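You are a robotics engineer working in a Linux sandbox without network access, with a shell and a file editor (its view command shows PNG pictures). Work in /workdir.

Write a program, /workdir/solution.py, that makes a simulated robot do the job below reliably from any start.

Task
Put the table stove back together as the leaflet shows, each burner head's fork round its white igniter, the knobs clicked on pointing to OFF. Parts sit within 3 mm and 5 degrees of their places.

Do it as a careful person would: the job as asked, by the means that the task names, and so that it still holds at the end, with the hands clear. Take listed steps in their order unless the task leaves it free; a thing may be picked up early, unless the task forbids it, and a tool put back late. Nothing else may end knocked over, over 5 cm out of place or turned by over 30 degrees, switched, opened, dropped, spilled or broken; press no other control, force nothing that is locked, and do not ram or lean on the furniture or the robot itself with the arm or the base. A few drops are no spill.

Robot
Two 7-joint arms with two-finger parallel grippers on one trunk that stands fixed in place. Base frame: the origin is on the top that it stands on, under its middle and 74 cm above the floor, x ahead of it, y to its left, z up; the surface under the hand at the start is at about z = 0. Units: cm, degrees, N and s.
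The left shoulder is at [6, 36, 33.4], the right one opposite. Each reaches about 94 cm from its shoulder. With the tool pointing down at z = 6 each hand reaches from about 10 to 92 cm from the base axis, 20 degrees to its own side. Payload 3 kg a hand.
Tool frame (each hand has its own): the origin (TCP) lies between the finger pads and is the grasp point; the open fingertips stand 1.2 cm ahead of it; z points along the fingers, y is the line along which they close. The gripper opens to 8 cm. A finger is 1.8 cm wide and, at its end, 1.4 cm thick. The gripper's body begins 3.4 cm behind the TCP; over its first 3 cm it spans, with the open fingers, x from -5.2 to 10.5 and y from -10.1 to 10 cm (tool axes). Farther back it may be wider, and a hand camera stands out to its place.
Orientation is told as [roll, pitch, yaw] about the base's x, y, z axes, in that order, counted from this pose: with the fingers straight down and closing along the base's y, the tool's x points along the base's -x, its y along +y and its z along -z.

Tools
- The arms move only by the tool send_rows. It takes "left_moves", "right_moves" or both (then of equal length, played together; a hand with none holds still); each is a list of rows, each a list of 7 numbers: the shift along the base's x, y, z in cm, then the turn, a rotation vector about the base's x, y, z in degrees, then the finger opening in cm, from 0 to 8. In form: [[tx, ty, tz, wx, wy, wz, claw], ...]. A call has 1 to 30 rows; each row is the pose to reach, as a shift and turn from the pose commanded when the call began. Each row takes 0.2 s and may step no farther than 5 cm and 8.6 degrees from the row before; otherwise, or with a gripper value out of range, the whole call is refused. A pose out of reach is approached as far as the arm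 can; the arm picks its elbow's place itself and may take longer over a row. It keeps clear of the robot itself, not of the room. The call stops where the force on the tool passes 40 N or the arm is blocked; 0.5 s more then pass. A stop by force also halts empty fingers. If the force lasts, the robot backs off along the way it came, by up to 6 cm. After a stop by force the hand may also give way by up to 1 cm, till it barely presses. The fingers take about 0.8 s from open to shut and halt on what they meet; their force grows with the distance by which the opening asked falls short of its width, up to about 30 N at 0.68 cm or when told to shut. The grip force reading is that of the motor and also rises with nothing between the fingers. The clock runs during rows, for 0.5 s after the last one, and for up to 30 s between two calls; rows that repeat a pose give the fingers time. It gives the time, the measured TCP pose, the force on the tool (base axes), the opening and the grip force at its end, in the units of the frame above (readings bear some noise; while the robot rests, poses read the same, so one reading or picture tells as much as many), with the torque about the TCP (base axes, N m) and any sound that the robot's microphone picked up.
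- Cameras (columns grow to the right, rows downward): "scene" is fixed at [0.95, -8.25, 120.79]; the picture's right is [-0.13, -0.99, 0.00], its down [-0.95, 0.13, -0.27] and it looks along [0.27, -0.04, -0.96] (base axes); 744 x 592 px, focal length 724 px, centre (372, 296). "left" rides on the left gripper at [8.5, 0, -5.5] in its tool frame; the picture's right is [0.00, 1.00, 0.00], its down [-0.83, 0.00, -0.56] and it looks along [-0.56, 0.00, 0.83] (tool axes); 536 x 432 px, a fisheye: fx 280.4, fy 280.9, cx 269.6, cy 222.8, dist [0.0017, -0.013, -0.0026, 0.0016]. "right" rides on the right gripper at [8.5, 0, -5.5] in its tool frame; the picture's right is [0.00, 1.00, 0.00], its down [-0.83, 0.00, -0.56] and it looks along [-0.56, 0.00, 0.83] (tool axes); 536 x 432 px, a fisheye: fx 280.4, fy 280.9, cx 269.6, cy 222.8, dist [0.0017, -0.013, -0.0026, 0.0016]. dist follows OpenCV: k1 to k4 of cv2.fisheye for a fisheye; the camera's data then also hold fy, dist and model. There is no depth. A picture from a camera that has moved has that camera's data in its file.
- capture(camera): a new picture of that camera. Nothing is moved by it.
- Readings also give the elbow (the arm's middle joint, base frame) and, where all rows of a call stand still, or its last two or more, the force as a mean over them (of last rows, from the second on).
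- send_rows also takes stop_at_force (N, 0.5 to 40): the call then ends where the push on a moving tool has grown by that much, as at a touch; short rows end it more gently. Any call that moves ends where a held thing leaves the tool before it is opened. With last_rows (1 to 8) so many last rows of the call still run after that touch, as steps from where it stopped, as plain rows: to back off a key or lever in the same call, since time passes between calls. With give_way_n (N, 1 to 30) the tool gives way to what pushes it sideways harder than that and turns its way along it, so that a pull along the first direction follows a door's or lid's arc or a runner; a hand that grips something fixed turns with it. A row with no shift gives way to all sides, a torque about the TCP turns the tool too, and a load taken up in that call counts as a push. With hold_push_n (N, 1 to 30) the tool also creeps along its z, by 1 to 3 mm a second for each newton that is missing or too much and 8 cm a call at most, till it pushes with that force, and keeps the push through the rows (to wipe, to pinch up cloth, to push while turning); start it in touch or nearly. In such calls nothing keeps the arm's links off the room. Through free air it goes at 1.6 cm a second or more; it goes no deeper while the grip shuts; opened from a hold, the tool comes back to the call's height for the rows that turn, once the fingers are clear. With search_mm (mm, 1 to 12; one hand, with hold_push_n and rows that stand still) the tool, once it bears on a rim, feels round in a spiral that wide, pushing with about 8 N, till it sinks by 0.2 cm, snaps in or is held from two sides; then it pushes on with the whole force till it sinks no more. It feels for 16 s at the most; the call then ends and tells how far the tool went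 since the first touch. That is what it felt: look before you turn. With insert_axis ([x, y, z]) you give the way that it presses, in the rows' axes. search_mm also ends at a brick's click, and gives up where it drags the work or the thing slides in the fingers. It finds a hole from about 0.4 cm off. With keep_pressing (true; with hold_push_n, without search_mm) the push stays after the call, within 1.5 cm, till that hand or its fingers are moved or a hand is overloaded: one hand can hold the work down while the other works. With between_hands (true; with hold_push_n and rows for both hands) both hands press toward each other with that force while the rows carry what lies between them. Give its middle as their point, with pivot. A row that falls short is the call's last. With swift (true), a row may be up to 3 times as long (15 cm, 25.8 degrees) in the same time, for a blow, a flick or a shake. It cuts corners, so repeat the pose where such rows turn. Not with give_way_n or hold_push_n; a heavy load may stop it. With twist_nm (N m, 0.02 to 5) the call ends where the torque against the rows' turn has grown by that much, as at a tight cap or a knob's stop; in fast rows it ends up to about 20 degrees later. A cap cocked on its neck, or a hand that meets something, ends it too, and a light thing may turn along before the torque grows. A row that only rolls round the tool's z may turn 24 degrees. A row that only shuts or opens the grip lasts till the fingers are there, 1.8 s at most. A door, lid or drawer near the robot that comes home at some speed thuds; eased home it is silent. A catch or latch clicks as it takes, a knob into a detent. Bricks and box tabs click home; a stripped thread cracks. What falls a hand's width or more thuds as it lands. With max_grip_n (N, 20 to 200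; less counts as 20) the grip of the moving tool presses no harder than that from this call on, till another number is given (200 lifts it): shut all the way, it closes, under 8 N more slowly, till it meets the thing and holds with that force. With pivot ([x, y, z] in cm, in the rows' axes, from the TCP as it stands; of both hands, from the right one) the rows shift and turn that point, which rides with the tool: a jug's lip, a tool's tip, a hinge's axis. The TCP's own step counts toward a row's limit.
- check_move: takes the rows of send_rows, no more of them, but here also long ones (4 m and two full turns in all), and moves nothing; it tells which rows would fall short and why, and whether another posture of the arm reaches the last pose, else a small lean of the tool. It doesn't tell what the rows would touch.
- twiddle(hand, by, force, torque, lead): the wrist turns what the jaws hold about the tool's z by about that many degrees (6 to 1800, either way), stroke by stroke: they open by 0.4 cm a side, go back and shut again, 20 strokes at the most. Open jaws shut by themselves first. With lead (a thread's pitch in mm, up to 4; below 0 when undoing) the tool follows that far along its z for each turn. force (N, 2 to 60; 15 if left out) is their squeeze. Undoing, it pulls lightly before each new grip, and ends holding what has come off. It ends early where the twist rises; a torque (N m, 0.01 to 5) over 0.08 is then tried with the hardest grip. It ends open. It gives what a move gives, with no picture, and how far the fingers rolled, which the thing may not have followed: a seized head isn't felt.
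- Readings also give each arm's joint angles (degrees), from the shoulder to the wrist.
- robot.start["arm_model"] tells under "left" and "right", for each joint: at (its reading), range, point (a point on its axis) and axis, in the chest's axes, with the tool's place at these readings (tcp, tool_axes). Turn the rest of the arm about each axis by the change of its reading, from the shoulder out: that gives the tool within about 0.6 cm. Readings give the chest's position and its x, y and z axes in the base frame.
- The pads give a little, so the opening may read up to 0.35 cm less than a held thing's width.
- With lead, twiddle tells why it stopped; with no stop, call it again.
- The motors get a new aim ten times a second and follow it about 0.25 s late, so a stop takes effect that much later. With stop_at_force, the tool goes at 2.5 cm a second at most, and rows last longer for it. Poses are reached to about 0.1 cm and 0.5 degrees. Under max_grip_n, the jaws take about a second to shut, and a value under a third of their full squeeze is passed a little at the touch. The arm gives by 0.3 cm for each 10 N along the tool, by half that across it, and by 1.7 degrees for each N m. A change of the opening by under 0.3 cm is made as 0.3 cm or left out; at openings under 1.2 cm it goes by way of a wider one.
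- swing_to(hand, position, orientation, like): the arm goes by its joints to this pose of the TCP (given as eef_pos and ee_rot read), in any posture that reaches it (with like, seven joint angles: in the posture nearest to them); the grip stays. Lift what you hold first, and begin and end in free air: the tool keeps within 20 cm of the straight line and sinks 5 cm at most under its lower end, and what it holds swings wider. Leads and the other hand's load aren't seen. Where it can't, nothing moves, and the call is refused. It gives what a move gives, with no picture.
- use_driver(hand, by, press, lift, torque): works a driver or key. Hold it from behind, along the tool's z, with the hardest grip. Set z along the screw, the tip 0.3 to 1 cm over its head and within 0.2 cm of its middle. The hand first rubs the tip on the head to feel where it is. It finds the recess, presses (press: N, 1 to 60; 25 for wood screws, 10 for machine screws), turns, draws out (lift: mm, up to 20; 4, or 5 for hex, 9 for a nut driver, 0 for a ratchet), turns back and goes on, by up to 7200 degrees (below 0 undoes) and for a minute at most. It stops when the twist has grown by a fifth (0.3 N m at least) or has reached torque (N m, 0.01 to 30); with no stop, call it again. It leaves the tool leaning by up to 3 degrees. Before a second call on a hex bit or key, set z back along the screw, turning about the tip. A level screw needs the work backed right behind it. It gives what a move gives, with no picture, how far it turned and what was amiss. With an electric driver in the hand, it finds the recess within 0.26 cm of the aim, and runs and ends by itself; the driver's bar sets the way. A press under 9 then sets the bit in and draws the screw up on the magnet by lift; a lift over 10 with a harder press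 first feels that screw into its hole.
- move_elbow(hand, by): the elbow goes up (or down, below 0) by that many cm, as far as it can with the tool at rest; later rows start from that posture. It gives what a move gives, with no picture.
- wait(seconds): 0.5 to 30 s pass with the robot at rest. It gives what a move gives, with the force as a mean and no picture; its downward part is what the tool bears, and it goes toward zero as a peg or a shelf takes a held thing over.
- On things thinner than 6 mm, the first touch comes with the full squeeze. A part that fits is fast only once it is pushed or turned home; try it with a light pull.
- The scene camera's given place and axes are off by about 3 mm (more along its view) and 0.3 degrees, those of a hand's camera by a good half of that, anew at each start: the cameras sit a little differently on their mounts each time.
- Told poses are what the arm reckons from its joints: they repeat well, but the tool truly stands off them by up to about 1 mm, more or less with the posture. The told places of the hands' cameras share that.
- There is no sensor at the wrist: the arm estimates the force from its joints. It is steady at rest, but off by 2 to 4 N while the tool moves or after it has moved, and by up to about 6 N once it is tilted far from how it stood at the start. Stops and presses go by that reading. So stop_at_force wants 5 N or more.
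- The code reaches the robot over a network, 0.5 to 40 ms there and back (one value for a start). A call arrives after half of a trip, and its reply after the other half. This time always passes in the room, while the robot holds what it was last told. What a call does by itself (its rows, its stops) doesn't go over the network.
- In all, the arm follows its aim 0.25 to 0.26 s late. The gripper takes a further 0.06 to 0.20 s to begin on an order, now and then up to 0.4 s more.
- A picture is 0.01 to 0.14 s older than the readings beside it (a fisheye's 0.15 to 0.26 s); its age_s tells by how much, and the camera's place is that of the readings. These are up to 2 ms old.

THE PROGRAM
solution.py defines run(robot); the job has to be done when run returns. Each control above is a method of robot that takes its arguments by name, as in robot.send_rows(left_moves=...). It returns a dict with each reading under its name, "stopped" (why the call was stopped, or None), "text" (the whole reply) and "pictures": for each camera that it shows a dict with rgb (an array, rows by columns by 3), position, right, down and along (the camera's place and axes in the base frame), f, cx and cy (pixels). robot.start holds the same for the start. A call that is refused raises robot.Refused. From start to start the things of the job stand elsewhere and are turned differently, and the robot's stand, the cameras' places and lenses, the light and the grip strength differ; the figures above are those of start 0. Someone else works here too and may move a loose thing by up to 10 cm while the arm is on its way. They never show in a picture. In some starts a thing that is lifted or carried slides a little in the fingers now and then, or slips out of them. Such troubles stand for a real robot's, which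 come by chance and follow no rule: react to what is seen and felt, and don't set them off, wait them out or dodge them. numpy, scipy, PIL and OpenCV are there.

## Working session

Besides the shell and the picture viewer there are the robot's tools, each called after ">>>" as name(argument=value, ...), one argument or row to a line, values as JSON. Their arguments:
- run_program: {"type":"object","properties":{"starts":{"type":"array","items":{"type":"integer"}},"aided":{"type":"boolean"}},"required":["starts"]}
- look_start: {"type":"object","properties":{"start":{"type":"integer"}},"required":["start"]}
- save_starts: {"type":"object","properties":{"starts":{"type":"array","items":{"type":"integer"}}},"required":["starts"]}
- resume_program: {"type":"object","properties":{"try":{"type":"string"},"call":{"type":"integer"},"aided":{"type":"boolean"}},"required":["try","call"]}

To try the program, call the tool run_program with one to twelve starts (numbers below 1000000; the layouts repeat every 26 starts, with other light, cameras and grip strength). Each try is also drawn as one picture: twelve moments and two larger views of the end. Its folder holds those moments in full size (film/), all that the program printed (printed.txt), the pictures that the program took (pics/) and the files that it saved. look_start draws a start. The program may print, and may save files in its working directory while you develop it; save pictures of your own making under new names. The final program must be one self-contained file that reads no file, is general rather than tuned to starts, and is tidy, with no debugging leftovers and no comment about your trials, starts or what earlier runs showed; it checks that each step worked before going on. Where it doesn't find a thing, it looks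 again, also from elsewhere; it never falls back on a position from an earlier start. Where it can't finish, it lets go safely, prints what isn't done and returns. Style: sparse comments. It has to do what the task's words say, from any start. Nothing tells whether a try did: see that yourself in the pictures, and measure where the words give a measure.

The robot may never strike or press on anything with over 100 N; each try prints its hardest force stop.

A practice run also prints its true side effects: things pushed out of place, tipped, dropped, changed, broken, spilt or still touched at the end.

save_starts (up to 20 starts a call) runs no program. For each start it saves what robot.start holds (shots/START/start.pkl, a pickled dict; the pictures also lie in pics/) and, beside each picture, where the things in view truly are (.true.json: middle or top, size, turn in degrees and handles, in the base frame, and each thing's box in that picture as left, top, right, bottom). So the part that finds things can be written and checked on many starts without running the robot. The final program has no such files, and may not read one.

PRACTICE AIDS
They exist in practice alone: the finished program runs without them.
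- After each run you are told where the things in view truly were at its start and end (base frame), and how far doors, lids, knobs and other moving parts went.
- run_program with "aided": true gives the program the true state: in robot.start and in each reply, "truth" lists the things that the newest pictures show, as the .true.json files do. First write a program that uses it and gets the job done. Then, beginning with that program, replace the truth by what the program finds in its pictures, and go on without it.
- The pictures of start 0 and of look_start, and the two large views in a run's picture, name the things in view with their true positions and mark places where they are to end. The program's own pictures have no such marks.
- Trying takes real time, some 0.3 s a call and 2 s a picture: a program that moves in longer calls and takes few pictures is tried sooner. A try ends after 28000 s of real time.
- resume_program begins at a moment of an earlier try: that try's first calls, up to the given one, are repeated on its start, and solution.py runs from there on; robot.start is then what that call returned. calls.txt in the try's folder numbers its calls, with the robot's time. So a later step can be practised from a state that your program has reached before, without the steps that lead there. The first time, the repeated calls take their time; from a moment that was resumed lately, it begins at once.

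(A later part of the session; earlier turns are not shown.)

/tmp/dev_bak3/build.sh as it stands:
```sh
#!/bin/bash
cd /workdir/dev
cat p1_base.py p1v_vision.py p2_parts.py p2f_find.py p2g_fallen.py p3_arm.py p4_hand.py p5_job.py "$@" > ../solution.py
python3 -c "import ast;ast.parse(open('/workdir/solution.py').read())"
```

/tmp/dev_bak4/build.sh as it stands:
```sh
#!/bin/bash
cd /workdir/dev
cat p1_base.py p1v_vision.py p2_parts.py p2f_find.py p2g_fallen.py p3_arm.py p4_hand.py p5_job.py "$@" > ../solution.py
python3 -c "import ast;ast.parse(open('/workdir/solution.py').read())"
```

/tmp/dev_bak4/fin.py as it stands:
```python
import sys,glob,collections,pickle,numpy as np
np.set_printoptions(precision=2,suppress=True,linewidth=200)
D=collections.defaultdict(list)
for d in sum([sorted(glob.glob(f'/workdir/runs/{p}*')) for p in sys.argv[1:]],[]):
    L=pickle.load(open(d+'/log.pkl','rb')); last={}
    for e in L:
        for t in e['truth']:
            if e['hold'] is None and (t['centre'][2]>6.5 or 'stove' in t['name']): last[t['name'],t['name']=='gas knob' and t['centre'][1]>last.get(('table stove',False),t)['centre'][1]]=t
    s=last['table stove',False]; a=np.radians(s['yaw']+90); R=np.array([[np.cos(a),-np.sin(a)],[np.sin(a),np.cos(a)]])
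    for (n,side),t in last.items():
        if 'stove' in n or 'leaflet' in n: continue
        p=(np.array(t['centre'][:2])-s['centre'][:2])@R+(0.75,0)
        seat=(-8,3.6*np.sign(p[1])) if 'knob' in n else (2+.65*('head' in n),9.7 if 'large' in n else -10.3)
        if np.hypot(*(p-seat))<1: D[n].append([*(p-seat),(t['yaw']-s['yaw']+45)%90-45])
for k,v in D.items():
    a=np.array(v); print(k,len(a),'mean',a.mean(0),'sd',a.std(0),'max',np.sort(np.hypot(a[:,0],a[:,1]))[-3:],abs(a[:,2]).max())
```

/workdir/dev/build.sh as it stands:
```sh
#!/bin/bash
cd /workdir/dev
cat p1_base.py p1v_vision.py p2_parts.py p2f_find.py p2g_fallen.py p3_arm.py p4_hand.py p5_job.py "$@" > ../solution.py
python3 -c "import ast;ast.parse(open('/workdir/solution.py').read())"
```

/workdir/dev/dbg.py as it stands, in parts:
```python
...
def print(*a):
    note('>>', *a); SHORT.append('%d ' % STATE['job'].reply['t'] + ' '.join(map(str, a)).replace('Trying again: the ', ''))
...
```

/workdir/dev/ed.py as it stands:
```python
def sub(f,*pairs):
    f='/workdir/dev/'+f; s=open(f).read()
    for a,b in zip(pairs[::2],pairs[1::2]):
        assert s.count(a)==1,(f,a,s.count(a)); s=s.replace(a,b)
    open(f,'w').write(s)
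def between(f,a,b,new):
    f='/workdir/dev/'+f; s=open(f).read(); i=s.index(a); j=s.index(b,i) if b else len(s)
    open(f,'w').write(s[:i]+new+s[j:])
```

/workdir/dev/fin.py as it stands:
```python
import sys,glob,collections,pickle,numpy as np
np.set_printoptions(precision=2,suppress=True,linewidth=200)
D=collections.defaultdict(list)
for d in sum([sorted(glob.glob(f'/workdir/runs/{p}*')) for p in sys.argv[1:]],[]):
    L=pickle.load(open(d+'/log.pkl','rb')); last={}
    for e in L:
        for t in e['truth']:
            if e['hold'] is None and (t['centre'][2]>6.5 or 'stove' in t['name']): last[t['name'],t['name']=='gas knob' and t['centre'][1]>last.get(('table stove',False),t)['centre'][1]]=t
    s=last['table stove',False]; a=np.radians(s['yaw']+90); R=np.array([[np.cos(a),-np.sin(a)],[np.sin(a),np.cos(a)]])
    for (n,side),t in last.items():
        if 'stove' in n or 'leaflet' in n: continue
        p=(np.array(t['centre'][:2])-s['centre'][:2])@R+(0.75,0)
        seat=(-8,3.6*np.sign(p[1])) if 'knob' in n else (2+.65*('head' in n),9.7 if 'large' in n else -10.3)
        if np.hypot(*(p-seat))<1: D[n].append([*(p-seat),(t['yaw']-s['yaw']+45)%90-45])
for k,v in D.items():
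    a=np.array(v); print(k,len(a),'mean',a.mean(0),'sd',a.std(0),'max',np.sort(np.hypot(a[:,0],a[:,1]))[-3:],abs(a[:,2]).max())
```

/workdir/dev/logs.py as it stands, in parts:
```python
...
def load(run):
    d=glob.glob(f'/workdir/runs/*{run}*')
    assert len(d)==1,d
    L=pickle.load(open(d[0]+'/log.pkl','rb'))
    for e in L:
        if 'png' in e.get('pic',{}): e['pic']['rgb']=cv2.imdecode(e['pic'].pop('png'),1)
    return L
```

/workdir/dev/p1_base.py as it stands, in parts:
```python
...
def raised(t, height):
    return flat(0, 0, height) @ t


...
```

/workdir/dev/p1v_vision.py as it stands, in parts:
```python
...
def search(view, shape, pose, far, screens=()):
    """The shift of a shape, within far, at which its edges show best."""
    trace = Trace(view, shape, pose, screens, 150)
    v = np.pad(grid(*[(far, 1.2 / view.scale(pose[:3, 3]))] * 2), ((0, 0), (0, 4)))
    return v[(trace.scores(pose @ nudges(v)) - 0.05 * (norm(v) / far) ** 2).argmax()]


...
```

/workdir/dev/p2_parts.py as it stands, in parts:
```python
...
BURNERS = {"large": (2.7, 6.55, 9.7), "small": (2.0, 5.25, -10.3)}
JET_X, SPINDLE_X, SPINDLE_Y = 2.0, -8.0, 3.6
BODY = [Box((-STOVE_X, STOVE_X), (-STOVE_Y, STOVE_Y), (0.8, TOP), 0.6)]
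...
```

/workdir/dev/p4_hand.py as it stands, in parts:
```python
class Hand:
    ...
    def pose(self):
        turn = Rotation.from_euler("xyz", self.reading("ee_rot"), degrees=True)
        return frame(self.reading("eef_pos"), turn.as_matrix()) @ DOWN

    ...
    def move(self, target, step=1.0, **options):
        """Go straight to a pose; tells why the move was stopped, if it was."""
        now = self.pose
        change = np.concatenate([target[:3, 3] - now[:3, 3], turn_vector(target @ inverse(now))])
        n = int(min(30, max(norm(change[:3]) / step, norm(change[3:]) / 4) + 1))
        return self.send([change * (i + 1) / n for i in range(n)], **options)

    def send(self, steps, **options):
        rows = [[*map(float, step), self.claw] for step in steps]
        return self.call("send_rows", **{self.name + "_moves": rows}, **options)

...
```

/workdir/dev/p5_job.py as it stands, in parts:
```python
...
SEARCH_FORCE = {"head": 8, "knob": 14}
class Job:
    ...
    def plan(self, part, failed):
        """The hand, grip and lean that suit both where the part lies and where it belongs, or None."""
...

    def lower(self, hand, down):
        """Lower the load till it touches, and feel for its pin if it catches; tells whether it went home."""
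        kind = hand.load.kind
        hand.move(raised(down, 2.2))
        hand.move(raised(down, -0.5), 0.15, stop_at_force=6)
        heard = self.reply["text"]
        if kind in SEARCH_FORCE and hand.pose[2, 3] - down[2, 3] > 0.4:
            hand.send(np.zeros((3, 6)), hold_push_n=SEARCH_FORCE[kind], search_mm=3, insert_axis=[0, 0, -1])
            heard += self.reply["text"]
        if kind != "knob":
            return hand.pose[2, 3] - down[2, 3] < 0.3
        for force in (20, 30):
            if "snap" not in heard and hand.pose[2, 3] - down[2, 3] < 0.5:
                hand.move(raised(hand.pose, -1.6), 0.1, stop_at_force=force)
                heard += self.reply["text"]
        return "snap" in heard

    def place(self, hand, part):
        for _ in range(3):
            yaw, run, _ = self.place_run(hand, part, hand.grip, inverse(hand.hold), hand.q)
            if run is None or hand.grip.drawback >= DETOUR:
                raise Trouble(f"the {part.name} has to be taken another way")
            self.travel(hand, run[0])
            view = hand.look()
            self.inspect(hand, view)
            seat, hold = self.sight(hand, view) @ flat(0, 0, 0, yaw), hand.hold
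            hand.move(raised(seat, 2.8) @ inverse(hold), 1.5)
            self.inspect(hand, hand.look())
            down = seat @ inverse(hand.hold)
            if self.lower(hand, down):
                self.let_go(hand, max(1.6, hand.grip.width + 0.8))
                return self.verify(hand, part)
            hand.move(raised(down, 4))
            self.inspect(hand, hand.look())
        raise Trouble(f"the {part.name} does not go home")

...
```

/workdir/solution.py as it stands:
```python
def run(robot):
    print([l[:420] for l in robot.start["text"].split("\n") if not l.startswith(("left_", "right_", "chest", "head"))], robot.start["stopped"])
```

>>> resume_program(
  try="030_start1032",
  call=123,
)

```text
start 1032: the program ran to its end; ended at 222 s after 0 calls; force stops 1, the hardest at 40 N; side effects: th drip large is still touched; th head large is still touched; picture: runs/033_start1032/film.png
truly, at the start (base frame, cm): table stove middle [43.0, -0.3, 4.0], turned -92.0 degrees; large drip pan middle [25.6, 31.3, 0.7], turned -150.0 degrees; large burner head middle [42.6, 49.4, 0.9], turned 73.0 degrees; large flame crown middle [13.3, -19.3, 0.6], turned -60.0 degrees; large burner cap middle [18.9, 46.7, 0.7], turned -92.0 degrees; large pan support middle [46.9, 34.7, 2.6], turned -99.0 degrees; small drip pan middle [38.4, -33.8, 0.7], turned 83.0 degrees; small burner head middle [42.0, -50.2, 0.9], turned -86.0 degrees; small flame crown middle [25.8, 16.9, 0.6], turned 175.0 degrees; small burner cap middle [22.2, -18.9, 0.7], turned -128.0 degrees; small pan support middle [56.2, -30.6, 2.6], turned -72.0 degrees; coffee pot ring middle [22.2, 8.8, 0.6], turned 5.0 degrees; gas knob middle [14.1, 12.6, 1.4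], turned -98.0 degrees; gas knob middle [9.1, 0.7, 1.4], turned -106.0 degrees; leaflet middle [67.4, 2.0, 13.3], turned -90.0 degrees
truly, at the end (base frame, cm): table stove middle [43.0, -0.3, 4.0], turned -92.0 degrees; large drip pan middle [44.6, 9.3, 6.7], turned -92.0 degrees; large burner head middle [45.1, 9.3, 7.2], turned -92.0 degrees; large flame crown middle [13.3, -19.3, 0.6], turned -60.0 degrees; large burner cap middle [18.9, 46.7, 0.7], turned -92.0 degrees; large pan support middle [46.9, 34.7, 2.6], turned -99.0 degrees; small drip pan middle [44.0, -10.5, 6.7], turned -92.0 degrees; small burner head middle [42.0, -50.2, 0.9], turned -86.0 degrees; small flame crown middle [25.8, 16.9, 0.6], turned 175.0 degrees; small burner cap middle [22.2, -18.9, 0.7], turned -128.0 degrees; small pan support middle [56.2, -30.6, 2.6], turned -72.0 degrees; coffee pot ring middle [22.2, 8.8, 0.6], turned 5.0 degrees; gas knob middle [14.1, 12.6, 1.4], turned -98.0 degrees; gas knob middle [9.1, 0.7, 1.4], turned -106.0 degrees; leaflet middle [67.4, 2.0, 13.3], turned -90.0 degrees
['t: 221.6', "left joints allow a turn about the tool's z of: [90.0, -320.0]", 'the left tool went since the first touch: [-0.1, -0.02, 0.0]', 'stops so far: 1, the hardest at 40 N', 'stopped in row 3 (left hand): the force on the tool passed its limit at 40 N (the readings are from after the stop); the commanded pose is now the measured one'] stopped in row 3 (left hand): the force on the tool passed its limit at 40 N (the readings are from after the stop); the commanded pose is now the measured one
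```

```bash
cd /workdir/runs && python3 - <<'E'
import glob,re
for f in sorted(glob.glob('/workdir/runs/02[4678]_*/trace.txt')+glob.glob('/workdir/runs/031_*/trace.txt')):
    L=open(f).read().split('\n'); name=''
    for i,l in enumerate(L):
        m=re.search(r'inspect (.*?) \d\.\d\d',l)
        if m: name=m[1]
        m=re.search(r'first touch: (\[.*?\])',l)
        if m:
            z0=re.search(r'\[(.*?)\]',L[i-1])[1].split()[2]; z1=re.search(r'\[(.*?)\]',l)[1].split()[2]
            print(f.split('/')[3],name,'z',z0,'->',z1,m[1],'%.0fs'%(float(l.split()[0])-float(L[i-1].split()[0])),l.split('|')[1][:45],[x.split('home')[1][:6] for x in L[i:i+5] if ' home ' in x][:1])
E
python3 - <<'E'
import glob
for f in sorted(glob.glob('/workdir/runs/0[23][90]_start10*/calls.txt')):
    L=[l.split() for l in open(f)]
    o=[(b[0],round(float(b[1])-float(a[1]),1)) for z,a,b in zip(L,L[1:],L[2:]) if z[3]==a[3]==b[3]=='send_rows' and float(b[1])-float(a[1])>4.6]
    if o: print(f.split('/')[3],o)
E
```

```text
024_start156 large burner head z 0.51 -> 7.53 [0.04, -0.01, -0.08] 18s  None  [' True ']
024_start156 small burner head z 0.68 -> 7.76 [-0.08, -0.05, -1.43] 3s  it sank and bears again, or is held from two [' True ']
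024_start156 large flame crown z 1.01 -> 8.94 [-0.18, -0.18, -0.5] 4s  it sank and bears again, or is held from two [' True ']
024_start156 small flame crown z 1. -> 8.87 [-0.25, 0.05, -0.51] 4s  it sank and bears again, or is held from two [' True ']
024_start156 large burner cap z 1.09 -> 9.47 [0.12, 0.06, -0.54] 4s  it sank and bears again, or is held from two [' True ']
024_start156 small burner cap z 1.11 -> 9.68 [0.3, -0.02, -0.01] 7s  it sank and bears again, or is held from two [' True ']
024_start156 gas knob z 0.28 -> 8.86 [-0.13, 0.01, -1.14] 3s  it sank and bears again, or is held from two [' True ']
024_start157 large burner head z 0.72 -> 8.17 [-0.09, 0.11, -1.6] 4s  it sank and bears again, or is held from two [' True ']
024_start157 small burner head z 0.61 -> 7.59 [0.09, -0.12, -1.49] 3s  it sank and bears again, or is held from two [' True ']
024_start157 large flame crown z 0.99 -> 9.24 [0.13, -0.04, -0.51] 4s  it sank and bears again, or is held from two [' True ']
024_start157 small flame crown z 0.95 -> 8.88 [-0.02, -0.21, -0.53] 4s  it sank and bears again, or is held from two [' True ']
024_start157 large burner cap z 0.98 -> 9.61 [0.4, 0.35, -0.03] 7s  it sank and bears again, or is held from two [' True ']
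024_start157 large burner cap z 0.97 -> 9.48 [0.03, -0.33, -0.35] 9s  it sank and bears again, or is held from two [' True ']
024_start157 small burner cap z 1.1 -> 9.57 [-0.19, 0.37, -0.43] 7s  it sank and bears again, or is held from two [' True ']
024_start157 gas knob z 0.22 -> 9. [-0.1, -0.02, 0.02] 6s  it sank and bears again, or is held from two [' True ']
024_start160 small burner head z 0.79 -> 7.76 [-0.27, 0.08, -1.7] 4s  it sank and bears again, or is held from two [' True ']
024_start160 large flame crown z 0.97 -> 8.88 [0.04, -0.12, -0.52] 5s  it sank and bears again, or is held from two [' True ']
024_start160 small flame crown z 1. -> 8.95 [-0.18, 0.08, -0.51] 5s  it sank and bears again, or is held from two [' True ']
024_start160 large burner cap z 1.15 -> 9.48 [0.0, 0.0, -0.6] 3s  it sank and bears again, or is held from two [' True ']
024_start160 small burner cap z 1.12 -> 9.47 [0.1, -0.14, -0.6] 4s  it sank and bears again, or is held from two [' True ']
024_start160 gas knob z 0.32 -> 8.78 [-0.17, 0.1, -1.2] 4s  it sank and bears again, or is held from two [' True ']
024_start160 gas knob z 1.56 -> 9.11 [-0.12, -0.02, 0.04] 6s  it sank and bears again, or is held from two [' True ']
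024_start162 large burner head z 0.8 -> 7.66 [-0.31, 0.11, -1.69] 5s  it sank and bears again, or is held from two [' True ']
024_start162 small burner head z 0.65 -> 7.62 [-0.01, -0.08, -1.48] 4s  it sank and bears again, or is held from two [' True ']
024_start162 large flame crown z 0.97 -> 8.82 [0.23, 0.39, -0.55] 10s  it sank and bears again, or is held from two [' True ']
024_start162 small flame crown z 0.97 -> 8.9 [0.35, -0.18, -0.51] 9s  it sank and bears again, or is held from two [' True ']
024_start162 large burner cap z 1.15 -> 9.54 [-0.09, 0.21, -0.59] 4s  it sank and bears again, or is held from two [' True ']
024_start162 small burner cap z 1.12 -> 9.49 [-0.2, 0.09, -0.6] 4s  it sank and bears again, or is held from two [' True ']
024_start162 gas knob z 0.19 -> 8.76 [-0.09, 0.04, -1.14] 4s  it sank and bears again, or is held from two [' True ']
024_start162 gas knob z 0.41 -> 8.79 [-0.2, 0.0, -1.21] 4s  it sank and bears again, or is held from two [' True ']
026_start158 gas knob z 9.92 -> 8.73 [-0.12, -0.04, -1.16] 4s  it sank and bears again, or is held from two [' True ']
026_start158 gas knob z 9.9 -> 8.8 [-0.06, 0.05, -0.1] 7s  it sank and bears again, or is held from two [' True ']
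026_start161 gas knob z 9.97 -> 8.88 [-0.1, 0.04, -1.07] 3s  it sank and bears again, or is held from two [' True ']
026_start161 gas knob z 10.49 -> 9.28 [-0.23, 0.12, -1.19] 4s  it sank and bears again, or is held from two [' True ']
026_start163 small burner head z 9.18 -> 7.67 [-0.01, -0.08, -0.02] 11s  it sank and bears again, or is held from two [' True ']
026_start163 gas knob z 9.98 -> 8.75 [-0.17, 0.12, -1.19] 4s  it sank and bears again, or is held from two [' True ']
026_start163 gas knob z 10. -> 8.82 [-0.19, -0.05, -1.21] 4s  it sank and bears again, or is held from two [' True ']
026_start164 gas knob z 9.95 -> 8.78 [-0.25, 0.02, -1.19] 4s  it sank and bears again, or is held from two [' True ']
026_start164 gas knob z 10.66 -> 9.46 [-0.19, 0.0, -1.2] 4s  it sank and bears again, or is held from two [' True ']
026_start168 gas knob z 10.02 -> 8.79 [-0.09, -0.03, -1.22] 4s  it sank and bears again, or is held from two [' True ']
026_start169 gas knob z 10.5 -> 9.29 [-0.19, -0.02, -1.2] 4s  it sank and bears again, or is held from two [' True ']
026_start170 large burner head z 9.14 -> 7.63 [-0.06, 0.02, -1.48] 3s  it sank and bears again, or is held from two [' True ']
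026_start170 gas knob z 9.93 -> 8.78 [-0.1, -0.02, -1.15] 3s  it sank and bears again, or is held from two [' True ']
026_start170 gas knob z 9.91 -> 8.79 [-0.06, -0.09, -1.14] 3s  it sank and bears again, or is held from two [' True ']
026_start171 large burner head z 8.97 -> 7.54 [-0.09, 0.09, -0.01] 6s  it sank and bears again, or is held from two [' True ']
026_start171 gas knob z 9.99 -> 8.84 [-0.15, 0.01, -1.15] 4s  it sank and bears again, or is held from two [' True ']
026_start178 gas knob z 10.08 -> 8.88 [-0.26, -0.07, -1.2] 4s  it sank and bears again, or is held from two [' True ']
026_start179 large burner head z 9.25 -> 7.78 [-0.03, -0.12, -0.05] 7s  it sank and bears again, or is held from two [' True ']
026_start179 gas knob z 10.46 -> 9.24 [-0.23, -0.03, -1.2] 4s  it sank and bears again, or is held from two [' True ']
026_start181 large burner head z 9. -> 7.64 [-0.05, 0.11, 0.0] 6s  it sank and bears again, or is held from two [' True ']
026_start181 gas knob z 10.1 -> 9.03 [-0.13, 0.0, -1.11] 3s  it sank and bears again, or is held from two [' True ']
026_start186 gas knob z 10.16 -> 9.15 [-0.09, 0.0, -1.01] 3s  it sank and bears again, or is held from two [' True ']
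027_start190 gas knob z 10.14 -> 9.14 [-0.06, 0.0, -1.0] 3s  it sank and bears again, or is held from two [' True ']
027_start192 small burner head z 9.12 -> 7.58 [0.01, -0.05, -0.04] 16s  it sank and bears again, or is held from two [' True ']
027_start194 large burner head z 9.11 -> 7.65 [0.0, 0.03, 0.0] 18s  None  [' True ']
027_start195 gas knob z 10.53 -> 9.34 [-0.18, 0.14, -1.21] 4s  it sank and bears again, or is held from two [' True ']
027_start195 gas knob z 10.1 -> 8.99 [-0.11, 0.03, -1.09] 3s  it sank and bears again, or is held from two [' True ']
031_start1020 gas knob z 9.92 -> 8.76 [-0.12, 0.05, -1.14] 4s  it sank and bears again, or is held from two [' True ']
031_start1020 gas knob z 10.04 -> 8.83 [-0.24, 0.0, -1.2] 4s  it sank and bears again, or is held from two [' True ']
031_start1031 gas knob z 9.99 -> 8.83 [-0.12, -0.06, -1.16] 3s  it sank and bears again, or is held from two [' True ']
031_start1031 gas knob z 10.93 -> 9.79 [-0.03, -0.06, -1.14] 4s  it sank and bears again, or is held from two [' True ']
031_start1032 gas knob z 10.02 -> 8.81 [-0.21, -0.05, -1.2] 4s  it sank and bears again, or is held from two [' True ']
031_start1032 gas knob z 10.06 -> 8.86 [-0.2, 0.0, -1.21] 3s  it sank and bears again, or is held from two [' True ']
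029_start1015 [('155', 6.3), ('469', 5.9)]
029_start1016 [('172', 14.3)]
029_start1020 [('156', 14.0)]
029_start1024 [('451', 6.8), ('642', 5.0)]
029_start1025 [('120', 13.2)]
030_start1027 [('387', 6.9)]
030_start1028 [('418', 5.8)]
030_start1029 [('120', 5.5)]
030_start1031 [('760', 5.8)]
030_start1032 [('123', 16.0)]
```

```bash
cd /workdir/runs && python3 - <<'E'
import glob,re,collections,numpy as np
np.set_printoptions(precision=3,suppress=True)
D=collections.defaultdict(list); I=collections.defaultdict(list)
for f in sorted(glob.glob('/workdir/runs/02[678]_*/trace.txt')+glob.glob('/workdir/runs/031_*/trace.txt')):
    srch=False
    for l in open(f):
        m=re.search(r'PLAN (.*?) \[.*?\] (left|right) (\S+) \[.*\] (\S+) cpu',l)
        if m: plan=m[2],int(m[3]),int(m[4])
        m=re.search(r'inspect (.*?) \d\.\d\d err \[(.*?)\]',l)
        if m: name=m[1].split()[-1]; err=np.array(m[2].split(),float); srch=False
        if 'first touch' in l: srch=True
        m=re.search(r'home (True|False) \[(.*?)\]',l)
        if m:
            row=[*np.array(m[2].split(),float)[:2],*err[:2],srch,m[1]=='True']
            D[name].append(row)
            if name=='knob': I[plan[0],plan[1]].append(row)
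for G in (D,I):
  for k,v in G.items():
    a=np.array(v,float); print(k,len(a),'end-aim',a[:,:2].mean(0),a[:,:2].std(0),'held err(true-est?)',a[:,2:4].mean(0),a[:,2:4].std(0),'search %.2f home %.2f'%tuple(a[:,4:].mean(0)))
E
cd /workdir/dev; python3 - <<'E'
import glob,pickle,numpy as np,collections
np.set_printoptions(precision=3,suppress=True)
D=collections.defaultdict(list)
for d in sorted(glob.glob('/workdir/runs/026_*')+glob.glob('/workdir/runs/031_*')):
    L=pickle.load(open(d+'/log.pkl','rb'))
    for e0,e in zip(L,L[1:]):
        t=[t for t in e['truth'] if 'stove' in t['name']]
        if t and e['hold'] is not None and e0['hold'] is not None and e['tag'][-1]=='place' and e0['tag'][-1]=='place':
            a=np.radians(t[0]['yaw']+90); c=np.array(t[0]['centre'][:2])-0.75*np.array([np.cos(a),np.sin(a)])
            D[e['part'].split()[-1]].append(e['stove'][:2,3]-c)
for k,v in D.items(): print(k,len(v),'stove est-true',np.mean(v,0),np.std(v,0))
E
```

```text
pan 63 end-aim [ 0.029 -0.004] [0.039 0.055] held err(true-est?) [ 0.011 -0.013] [0.068 0.048] search 0.00 home 0.86
head 52 end-aim [ 0.016 -0.008] [0.034 0.04 ] held err(true-est?) [-0.018 -0.01 ] [0.049 0.049] search 0.13 home 0.96
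crown 65 end-aim [ 0.027 -0.006] [0.033 0.044] held err(true-est?) [ 0.002 -0.006] [0.054 0.059] search 0.00 home 0.77
cap 55 end-aim [ 0.025 -0.009] [0.035 0.037] held err(true-est?) [0.007 0.006] [0.059 0.049] search 0.00 home 0.87
support 48 end-aim [0.019 0.014] [0.042 0.038] held err(true-est?) [0.006 0.001] [0.044 0.044] search 0.00 home 1.00
ring 18 end-aim [ 0.031 -0.014] [0.034 0.035] held err(true-est?) [-0.009  0.014] [0.063 0.046] search 0.00 home 1.00
knob 34 end-aim [-0.106  0.005] [0.07 0.04] held err(true-est?) [-0.039  0.009] [0.059 0.038] search 0.76 home 1.00
('right', 180) 5 end-aim [-0.05   0.008] [0.036 0.035] held err(true-est?) [-0.074 -0.004] [0.052 0.016] search 0.80 home 1.00
('left', 180) 6 end-aim [-0.035 -0.022] [0.031 0.018] held err(true-est?) [-0.017 -0.015] [0.041 0.036] search 0.33 home 1.00
('right', 0) 8 end-aim [-0.121  0.016] [0.067 0.041] held err(true-est?) [-0.021  0.019] [0.034 0.037] search 0.88 home 1.00
('left', 0) 15 end-aim [-0.145  0.009] [0.055 0.042] held err(true-est?) [-0.046  0.017] [0.07  0.039] search 0.87 home 1.00
pan 30 stove est-true [-0.012 -0.011] [0.056 0.047]
head 36 stove est-true [-0.009 -0.018] [0.048 0.047]
crown 48 stove est-true [ 0.002 -0.01 ] [0.045 0.043]
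cap 42 stove est-true [-0.005  0.008] [0.044 0.04 ]
support 30 stove est-true [0.01  0.001] [0.054 0.033]
ring 15 stove est-true [0.013 0.003] [0.063 0.05 ]
knob 30 stove est-true [ 0.071 -0.004] [0.103 0.071]
```

```bash
cd /workdir/dev && python3 - <<'E'
from ed import *
sub('p2_parts.py','JET_X, SPINDLE_X, SPINDLE_Y = 2.0, -8.0, 3.6','JET_X, SPINDLE_X, SPINDLE_Y = 2.0, -8.1, 3.6')
between('p5_job.py','    def lower(self, hand, down):','    def place(self','''    def lower(self, hand, down):
        """Lower the load till it touches; if it catches, nudge it, then feel for its pin. Tells whether it is home."""
        def short():
            return hand.pose[2, 3] - down[2, 3]

        kind, heard = hand.load.kind, ""
        hand.move(raised(down, 2.2))
        for force in (6, 9) if kind in SEARCH_FORCE else (6,):
            if short() > 0.4:
                hand.move(raised(down, -0.5), 0.15, stop_at_force=force)
                heard += self.reply["text"]
        if kind in SEARCH_FORCE and short() > 0.4:
            hand.send(np.zeros((3, 6)), hold_push_n=SEARCH_FORCE[kind], search_mm=3, insert_axis=[0, 0, -1])
            heard += self.reply["text"]
        if kind != "knob":
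            return short() < 0.3
        for force in (20, 30):
            if "snap" not in heard and short() < 0.5:
                hand.move(raised(hand.pose, -1.6), 0.1, stop_at_force=force)
                heard += self.reply["text"]
        return "snap" in heard

''')
E
./build.sh; awk 'length>120{print FNR": "$0}' ../solution.py; ./build.sh dbg.py
```

```text
(no output)
```

>>> run_program(
  starts=[202,203,204,205,206,207],
  aided=true,
)

```text
start 202: the program ran to its end; ended at 783 s after 438 calls; force stops 0; side effects: none; picture: runs/034_start202/film.png
truly, at the start (base frame, cm): table stove middle [34.7, 7.5, 4.0], turned -92.0 degrees; large drip pan middle [21.7, 41.4, 0.7], turned 161.0 degrees; large burner head middle [30.9, 57.6, 0.9], turned -126.0 degrees; large flame crown middle [14.4, -7.3, 0.6], turned 168.0 degrees; large burner cap middle [55.8, 49.1, 0.7], turned -177.0 degrees; large pan support middle [42.2, 37.0, 2.6], turned -94.0 degrees; small drip pan middle [21.4, -25.3, 0.7], turned -174.0 degrees; small burner head middle [24.6, -40.1, 0.9], turned 105.0 degrees; small flame crown middle [17.0, 24.0, 0.6], turned 17.0 degrees; small burner cap middle [36.0, -34.1, 0.7], turned 162.0 degrees; small pan support middle [38.7, -21.4, 2.6], turned 174.0 degrees; coffee pot ring middle [17.1, 3.1, 0.6], turned 159.0 degrees; gas knob middle [17.1, 15.6, 1.4], turned 71.0 degrees; gas knob middle [6.3, 10.8, 1.4], turned 97.0 degrees; leaflet middle [60.1, 3.3, 13.3], turned -88.0 degrees
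truly, at the end (base frame, cm): table stove middle [34.7, 7.5, 4.0], turned -92.0 degrees; large drip pan middle [36.2, 17.2, 6.7], turned -92.0 degrees; large burner head middle [36.9, 17.1, 7.2], turned -92.0 degrees; large flame crown middle [36.4, 17.1, 8.2], turned 122.0 degrees; large burner cap middle [36.4, 17.1, 8.9], turned 91.0 degrees; large pan support middle [36.3, 17.1, 8.6], turned 88.0 degrees; small drip pan middle [35.7, -2.9, 6.7], turned -92.0 degrees; small burner head middle [36.2, -2.9, 7.2], turned -92.0 degrees; small flame crown middle [35.6, -2.9, 8.2], turned -100.0 degrees; small burner cap middle [35.6, -2.9, 8.9], turned -173.0 degrees; small pan support middle [35.6, -2.7, 8.6], turned 178.0 degrees; coffee pot ring middle [35.6, -2.8, 11.1], turned 173.0 degrees; gas knob middle [25.8, 4.1, 7.5], turned -92.0 degrees; gas knob middle [26.0, 11.3, 7.5], turned -92.0 degrees
453 large pan support slipped out of the fingers. | refused | 783 The stove is together.

start 203: the program ran to its end; ended at 866 s after 501 calls; force stops 0; side effects: none; picture: runs/034_start203/film.png
truly, at the start (base frame, cm): table stove middle [43.6, -16.6, 4.0], turned -88.0 degrees; large drip pan middle [20.1, 10.5, 0.7], turned 144.0 degrees; large burner head middle [42.2, 33.6, 0.9], turned -9.0 degrees; large flame crown middle [24.9, -26.3, 0.6], turned -65.0 degrees; large burner cap middle [34.4, 11.3, 0.7], turned -173.0 degrees; large pan support middle [47.0, 13.8, 2.6], turned -90.0 degrees; small drip pan middle [38.2, -50.7, 0.7], turned -179.0 degrees; small burner head middle [45.1, -69.6, 0.9], turned 128.0 degrees; small flame crown middle [21.9, -7.6, 0.6], turned -143.0 degrees; small burner cap middle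 [46.7, -62.2, 0.7], turned -98.0 degrees; small pan support middle [54.7, -48.1, 2.6], turned -5.0 degrees; coffee pot ring middle [12.4, -8.9, 0.6], turned 117.0 degrees; gas knob middle [32.6, -40.5, 1.4], turned 65.0 degrees; gas knob middle [17.5, -41.2, 1.4], turned -66.0 degrees; leaflet middle [67.6, -16.8, 13.3], turned -90.0 degrees
truly, at the end (base frame, cm): table stove middle [43.6, -16.6, 4.0], turned -88.0 degrees; large drip pan middle [44.6, -6.8, 6.7], turned -88.0 degrees; large burner head middle [45.2, -6.9, 7.2], turned -88.0 degrees; large flame crown middle [44.6, -6.9, 8.2], turned -19.0 degrees; large burner cap middle [44.6, -6.8, 8.9], turned -175.0 degrees; large pan support middle [44.5, -6.8, 8.6], turned 1.0 degrees; small drip pan middle [45.0, -26.9, 6.7], turned -89.0 degrees; small burner head middle [45.7, -26.8, 7.2], turned -88.0 degrees; small flame crown middle [45.0, -26.8, 8.2], turned -126.0 degrees; small burner cap middle [45.1, -26.8, 8.9], turned 9.0 degrees; small pan support middle [45.1, -26.9, 8.6], turned 2.0 degrees; coffee pot ring middle [45.2, -26.8, 11.1], turned 136.0 degrees; gas knob middle [34.7, -13.2, 7.5], turned -89.0 degrees; gas knob middle [34.9, -20.4, 7.5], turned -88.0 degrees
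104 large drip pan slipped out of the fingers. | 813 gas knob has to be taken another way. | 865 The stove is together.

start 204: the program ran to its end; ended at 816 s after 491 calls; force stops 0; side effects: none; picture: runs/034_start204/film.png
truly, at the start (base frame, cm): table stove middle [40.5, 0.2, 4.0], turned -92.0 degrees; large drip pan middle [32.9, 46.0, 0.7], turned -174.0 degrees; large burner head middle [6.0, 16.6, 0.9], turned 38.0 degrees; large flame crown middle [13.6, -3.8, 0.6], turned -129.0 degrees; large burner cap middle [46.3, 54.3, 0.7], turned -75.0 degrees; large pan support middle [54.4, 37.3, 2.6], turned -29.0 degrees; small drip pan middle [37.4, -28.0, 0.7], turned 0.0 degrees; small burner head middle [42.6, -38.7, 0.9], turned -113.0 degrees; small flame crown middle [39.3, 29.9, 0.6], turned -66.0 degrees; small burner cap middle [29.2, -40.5, 0.7], turned 19.0 degrees; small pan support middle [59.4, -34.6, 2.6], turned -46.0 degrees; coffee pot ring middle [18.6, 14.2, 0.6], turned -9.0 degrees; gas knob middle [20.5, 26.7, 1.4], turned -18.0 degrees; gas knob middle [20.2, -30.8, 1.4], turned -89.0 degrees; leaflet middle [67.3, 2.9, 13.3], turned -89.0 degrees
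truly, at the end (base frame, cm): table stove middle [40.5, 0.2, 4.0], turned -92.0 degrees; large drip pan middle [42.1, 9.8, 6.7], turned -92.0 degrees; large burner head middle [42.7, 9.9, 7.2], turned -92.0 degrees; large flame crown middle [42.1, 9.9, 8.2], turned -118.0 degrees; large burner cap middle [42.1, 9.9, 8.9], turned -77.0 degrees; large pan support middle [42.1, 9.8, 8.6], turned -92.0 degrees; small drip pan middle [41.5, -10.2, 6.7], turned -92.0 degrees; small burner head middle [42.1, -10.1, 7.2], turned -92.0 degrees; small flame crown middle [41.5, -10.1, 8.2], turned -23.0 degrees; small burner cap middle [41.5, -10.1, 8.9], turned -72.0 degrees; small pan support middle [41.5, -10.1, 8.6], turned -2.0 degrees; coffee pot ring middle [41.6, -10.1, 11.1], turned 37.0 degrees; gas knob middle [31.7, -3.1, 7.5], turned -92.0 degrees; gas knob middle [31.9, 4.1, 7.5], turned -92.0 degrees
402 small burner cap slipped out of the fingers. | 668 gas knob has to be taken another way. | 816 The stove is together.

start 205: the program ran to its end; ended at 982 s after 560 calls; force stops 0; side effects: none; picture: runs/034_start205/film.png
truly, at the start (base frame, cm): table stove middle [41.3, 2.5, 4.0], turned -88.0 degrees; large drip pan middle [22.9, 32.7, 0.7], turned 93.0 degrees; large burner head middle [35.4, 38.2, 0.9], turned 89.0 degrees; large flame crown middle [20.1, 0.3, 0.6], turned -140.0 degrees; large burner cap middle [44.4, 53.8, 0.7], turned 131.0 degrees; large pan support middle [51.3, 35.1, 2.6], turned -76.0 degrees; small drip pan middle [24.8, -32.8, 0.7], turned 5.0 degrees; small burner head middle [32.5, -47.7, 0.9], turned 143.0 degrees; small flame crown middle [12.7, 10.6, 0.6], turned 130.0 degrees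; small burner cap middle [48.2, -42.4, 0.7], turned 171.0 degrees; small pan support middle [43.1, -28.5, 2.6], turned -106.0 degrees; coffee pot ring middle [23.0, -9.5, 0.6], turned -9.0 degrees; gas knob middle [27.5, -22.5, 1.4], turned -111.0 degrees; gas knob middle [22.2, 9.6, 1.4], turned -36.0 degrees; leaflet middle [65.8, 2.6, 13.3], turned -90.0 degrees
truly, at the end (base frame, cm): table stove middle [41.3, 2.5, 4.0], turned -88.0 degrees; large drip pan middle [42.2, 12.3, 6.7], turned -88.0 degrees; large burner head middle [42.9, 12.3, 7.2], turned -87.0 degrees; large flame crown middle [42.3, 12.3, 8.2], turned -153.0 degrees; large burner cap middle [42.4, 12.3, 8.9], turned 44.0 degrees; large pan support middle [42.2, 12.2, 8.6], turned -88.0 degrees; small drip pan middle [42.9, -7.7, 6.7], turned -87.0 degrees; small burner head middle [43.7, -7.7, 7.2], turned -88.0 degrees; small flame crown middle [43.1, -7.7, 8.2], turned -2.0 degrees; small burner cap middle [43.0, -7.8, 8.9], turned -73.0 degrees; small pan support middle [42.9, -7.6, 8.6], turned 2.0 degrees; coffee pot ring middle [42.9, -7.7, 11.1], turned -21.0 degrees; gas knob middle [32.4, 5.8, 7.5], turned -88.0 degrees; gas knob middle [32.7, -1.4, 7.5], turned -87.0 degrees
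234 small burner head slipped out of the fingers. | 313 small burner head is no longer where it was. | 590 small burner cap slipped out of the fingers. | 810 gas knob slipped out of the fingers. | 982 The stove is together.

start 206: the program ran to its end; ended at 722 s after 458 calls; force stops 0; side effects: none; picture: runs/034_start206/film.png
truly, at the start (base frame, cm): table stove middle [40.9, -20.5, 4.0], turned -93.0 degrees; large drip pan middle [15.6, 17.1, 0.7], turned 0.0 degrees; large burner head middle [51.3, 25.9, 0.9], turned -138.0 degrees; large flame crown middle [21.3, -63.0, 0.6], turned 126.0 degrees; large burner cap middle [60.9, 23.6, 0.7], turned 83.0 degrees; large pan support middle [47.4, 10.9, 2.6], turned -91.0 degrees; small drip pan middle [33.0, -50.5, 0.7], turned -176.0 degrees; small burner head middle [40.9, -71.8, 0.9], turned -141.0 degrees; small flame crown middle [20.2, -20.1, 0.6], turned -126.0 degrees; small burner cap middle [36.5, -62.7, 0.7], turned 52.0 degrees; small pan support middle [53.5, -51.0, 2.6], turned -65.0 degrees; coffee pot ring middle [22.9, 0.0, 0.6], turned 77.0 degrees; gas knob middle [32.3, 6.1, 1.4], turned 117.0 degrees; gas knob middle [23.0, -35.5, 1.4], turned 146.0 degrees; leaflet middle [66.6, -17.8, 13.3], turned -89.0 degrees
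truly, at the end (base frame, cm): table stove middle [40.9, -20.5, 4.0], turned -93.0 degrees; large drip pan middle [42.7, -10.9, 6.7], turned -93.0 degrees; large burner head middle [43.3, -11.0, 7.2], turned -94.0 degrees; large flame crown middle [42.7, -10.9, 8.2], turned 168.0 degrees; large burner cap middle [42.7, -10.9, 8.9], turned 35.0 degrees; large pan support middle [42.7, -10.8, 8.6], turned 87.0 degrees; small drip pan middle [41.5, -30.8, 6.7], turned -94.0 degrees; small burner head middle [42.2, -30.8, 7.2], turned -94.0 degrees; small flame crown middle [41.5, -30.9, 8.2], turned -100.0 degrees; small burner cap middle [41.5, -30.9, 8.9], turned 93.0 degrees; small pan support middle [41.5, -30.9, 8.6], turned 87.0 degrees; coffee pot ring middle [41.6, -30.9, 11.1], turned -32.0 degrees; gas knob middle [31.9, -23.5, 7.5], turned -94.0 degrees; gas knob middle [32.3, -16.4, 7.5], turned -94.0 degrees
461 small pan support is no longer where it was. | 631 gas knob has to be taken another way. | 722 The stove is together.

start 207: the program ran to its end; ended at 784 s after 493 calls; force stops 0; side effects: none; picture: runs/034_start207/film.png
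truly, at the start (base frame, cm): table stove middle [41.8, 2.0, 4.0], turned -90.0 degrees; large drip pan middle [22.2, 32.4, 0.7], turned 37.0 degrees; large burner head middle [32.3, 48.1, 0.9], turned 50.0 degrees; large flame crown middle [15.7, -10.5, 0.6], turned 16.0 degrees; large burner cap middle [51.3, 55.0, 0.7], turned 27.0 degrees; large pan support middle [59.5, 36.1, 2.6], turned -47.0 degrees; small drip pan middle [56.5, -27.1, 0.7], turned -94.0 degrees; small burner head middle [33.3, -34.2, 0.9], turned 151.0 degrees; small flame crown middle [24.5, -6.8, 0.6], turned 4.0 degrees; small burner cap middle [38.0, -24.4, 0.7], turned 34.0 degrees; small pan support middle [56.5, -43.2, 2.6], turned 14.0 degrees; gas knob middle [18.9, 15.2, 1.4], turned 102.0 degrees; gas knob middle [25.7, 4.2, 1.4], turned 98.0 degrees; leaflet middle [66.1, 1.6, 13.3], turned -93.0 degrees
truly, at the end (base frame, cm): table stove middle [41.7, 2.0, 4.0], turned -90.0 degrees; large drip pan middle [43.0, 11.7, 6.7], turned -91.0 degrees; large burner head middle [43.7, 11.7, 7.2], turned -90.0 degrees; large flame crown middle [43.1, 11.6, 8.2], turned -147.0 degrees; large burner cap middle [43.0, 11.5, 8.9], turned -48.0 degrees; large pan support middle [43.0, 11.6, 8.6], turned -180.0 degrees; small drip pan middle [43.0, -8.3, 6.7], turned -89.0 degrees; small burner head middle [43.7, -8.3, 7.2], turned -89.0 degrees; small flame crown middle [43.1, -8.4, 8.2], turned 66.0 degrees; small burner cap middle [43.1, -8.5, 8.9], turned 49.0 degrees; small pan support middle [42.9, -8.3, 8.6], turned 179.0 degrees; coffee pot ring middle [43.0, -8.3, 11.1], turned 78.0 degrees; gas knob middle [33.0, 5.6, 7.5], turned -90.0 degrees; gas knob middle [33.0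, -1.6, 7.5], turned -89.0 degrees
296 small flame crown is no longer where it was. | 527 small pan support slipped out of the fingers. | 784 The stove is together.
```

```bash
cd /workdir/runs && python3 - <<'E'
import glob,re,collections,numpy as np
np.set_printoptions(precision=3,suppress=True)
D=collections.defaultdict(list)
for f in sorted(glob.glob('/workdir/runs/034_*/trace.txt')):
    srch=False
    for l in open(f):
        m=re.search(r'inspect (.*?) \d\.\d\d err',l)
        if m: name=m[1].split()[-1]; srch=False
        m=re.search(r'first touch: (\[.*?\])',l)
        if m: srch=True; print(f.split('/')[3],name,m[1])
        m=re.search(r'home (True|False) \[(.*?)\]',l)
        if m: D[name].append([*np.array(m[2].split(),float)[:2],srch,m[1]=='True'])
for k,v in D.items():
    a=np.array(v,float); print(k,len(a),'end-aim',a[:,:2].mean(0),a[:,:2].std(0),'search %.2f home %.2f'%tuple(a[:,2:].mean(0)))
E
cd ../dev; python3 fin.py 034 | cut -c1-120; ./build.sh; cp ../solution.py /tmp/solution_v2.py; md5sum ../solution.py; grep -nE "truth|open\(|pickle|DROP" ../solution.py
```

```text
034_start205 knob [0.03, -0.01, -1.15]
034_start206 head [-0.12, -0.03, -0.03]
pan 12 end-aim [0.023 0.017] [0.034 0.045] search 0.00 home 1.00
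head 12 end-aim [0.005 0.002] [0.044 0.034] search 0.08 home 1.00
crown 12 end-aim [ 0.044 -0.008] [0.029 0.043] search 0.00 home 1.00
cap 14 end-aim [ 0.041 -0.013] [0.023 0.041] search 0.00 home 0.86
support 12 end-aim [0.002 0.01 ] [0.029 0.032] search 0.00 home 1.00
ring 6 end-aim [ 0.037 -0.02 ] [0.024 0.039] search 0.00 home 1.00
knob 12 end-aim [0.043 0.011] [0.075 0.047] search 0.08 home 1.00
large drip pan 6 mean [ 0.02  0.02 -0.17] sd [0.06 0.04 0.37] max [0.06 0.1  0.11] 1.0
small drip pan 6 mean [-0.01 -0.01  0.  ] sd [0.12 0.05 0.82] max [0.13 0.13 0.21] 1.0
large burner head 6 mean [ 0.02 -0.01  0.  ] sd [0.05 0.05 0.58] max [0.08 0.09 0.1 ] 1.0
small burner head 6 mean [0.01 0.03 0.  ] sd [0.1  0.04 0.58] max [0.1  0.14 0.16] 1.0
large flame crown 6 mean [ 0.08 -0.02  6.  ] sd [ 0.05  0.06 25.34] max [0.11 0.12 0.18] 34.0
small flame crown 6 mean [  0.03  -0.01 -17.  ] sd [ 0.14  0.06 11.94] max [0.18 0.2  0.21] 38.0
large burner cap 6 mean [ 0.08 -0.02 23.83] sd [ 0.06  0.09 17.35] max [0.12 0.2  0.21] 42.0
small burner cap 6 mean [ 0.02 -0.05  2.67] sd [ 0.1   0.08 20.12] max [0.12 0.12 0.25] 41.0
large pan support 6 mean [ 0.02 -0.02 -0.17] sd [0.02 0.07 0.37] max [0.06 0.09 0.11] 1.0
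small pan support 6 mean [-0.03  0.04 -0.17] sd [0.08 0.08 0.37] max [0.12 0.14 0.15] 1.0
coffee pot ring 6 mean [0.04 0.02 2.33] sd [ 0.08  0.04 28.76] max [0.05 0.05 0.21] 44.0
gas knob 12 mean [-0.01  0.02 -0.08] sd [0.05 0.07 0.64] max [0.13 0.13 0.16] 1.0
b08701e4734ee29347252325b1fa659e  ../solution.py
```

```bash
cd /workdir; md5sum solution.py /tmp/solution_v2.py; wc -l solution.py; cat dev/meas.py
```

```text
b08701e4734ee29347252325b1fa659e  solution.py
b08701e4734ee29347252325b1fa659e  /tmp/solution_v2.py
1626 solution.py
import sys, numpy as np
# per start: stove x y yaw | large pan head crown cap support | small pan head crown cap support | ring | knob knob  (x y and, where it matters, yaw)
N='pan head crown cap support pan head crown cap support ring knob knob'.split()
for line in sys.stdin:
    if not line.strip(): continue
    s,rest=line.split(':'); f=[np.array(p.split(),float) for p in rest.split(',')]
    x,y,yaw=f[0]; a=np.radians(yaw+90); R=np.array([[np.cos(a),-np.sin(a)],[np.sin(a),np.cos(a)]]); worst=(0,''); wy=0
    for i,(n,p) in enumerate(zip(N,f[1:])):
        q=R.T@(p[:2]-(x,y))
        t=(-8.75,3.6*np.sign(q[1])) if n=='knob' else (1.25+0.65*(n=='head'),9.7 if i<5 else -10.3)
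        worst=max(worst,(round(10*np.hypot(*(q-t)),1),n))
        if len(p)>2:
            per=90 if n=='support' else 360; wy=max(wy,abs((p[2]-yaw+per/2)%per-per/2))
    print(s,len(f)-1,'parts, worst offset mm',worst[0],worst[1],'worst turn',wy)
```

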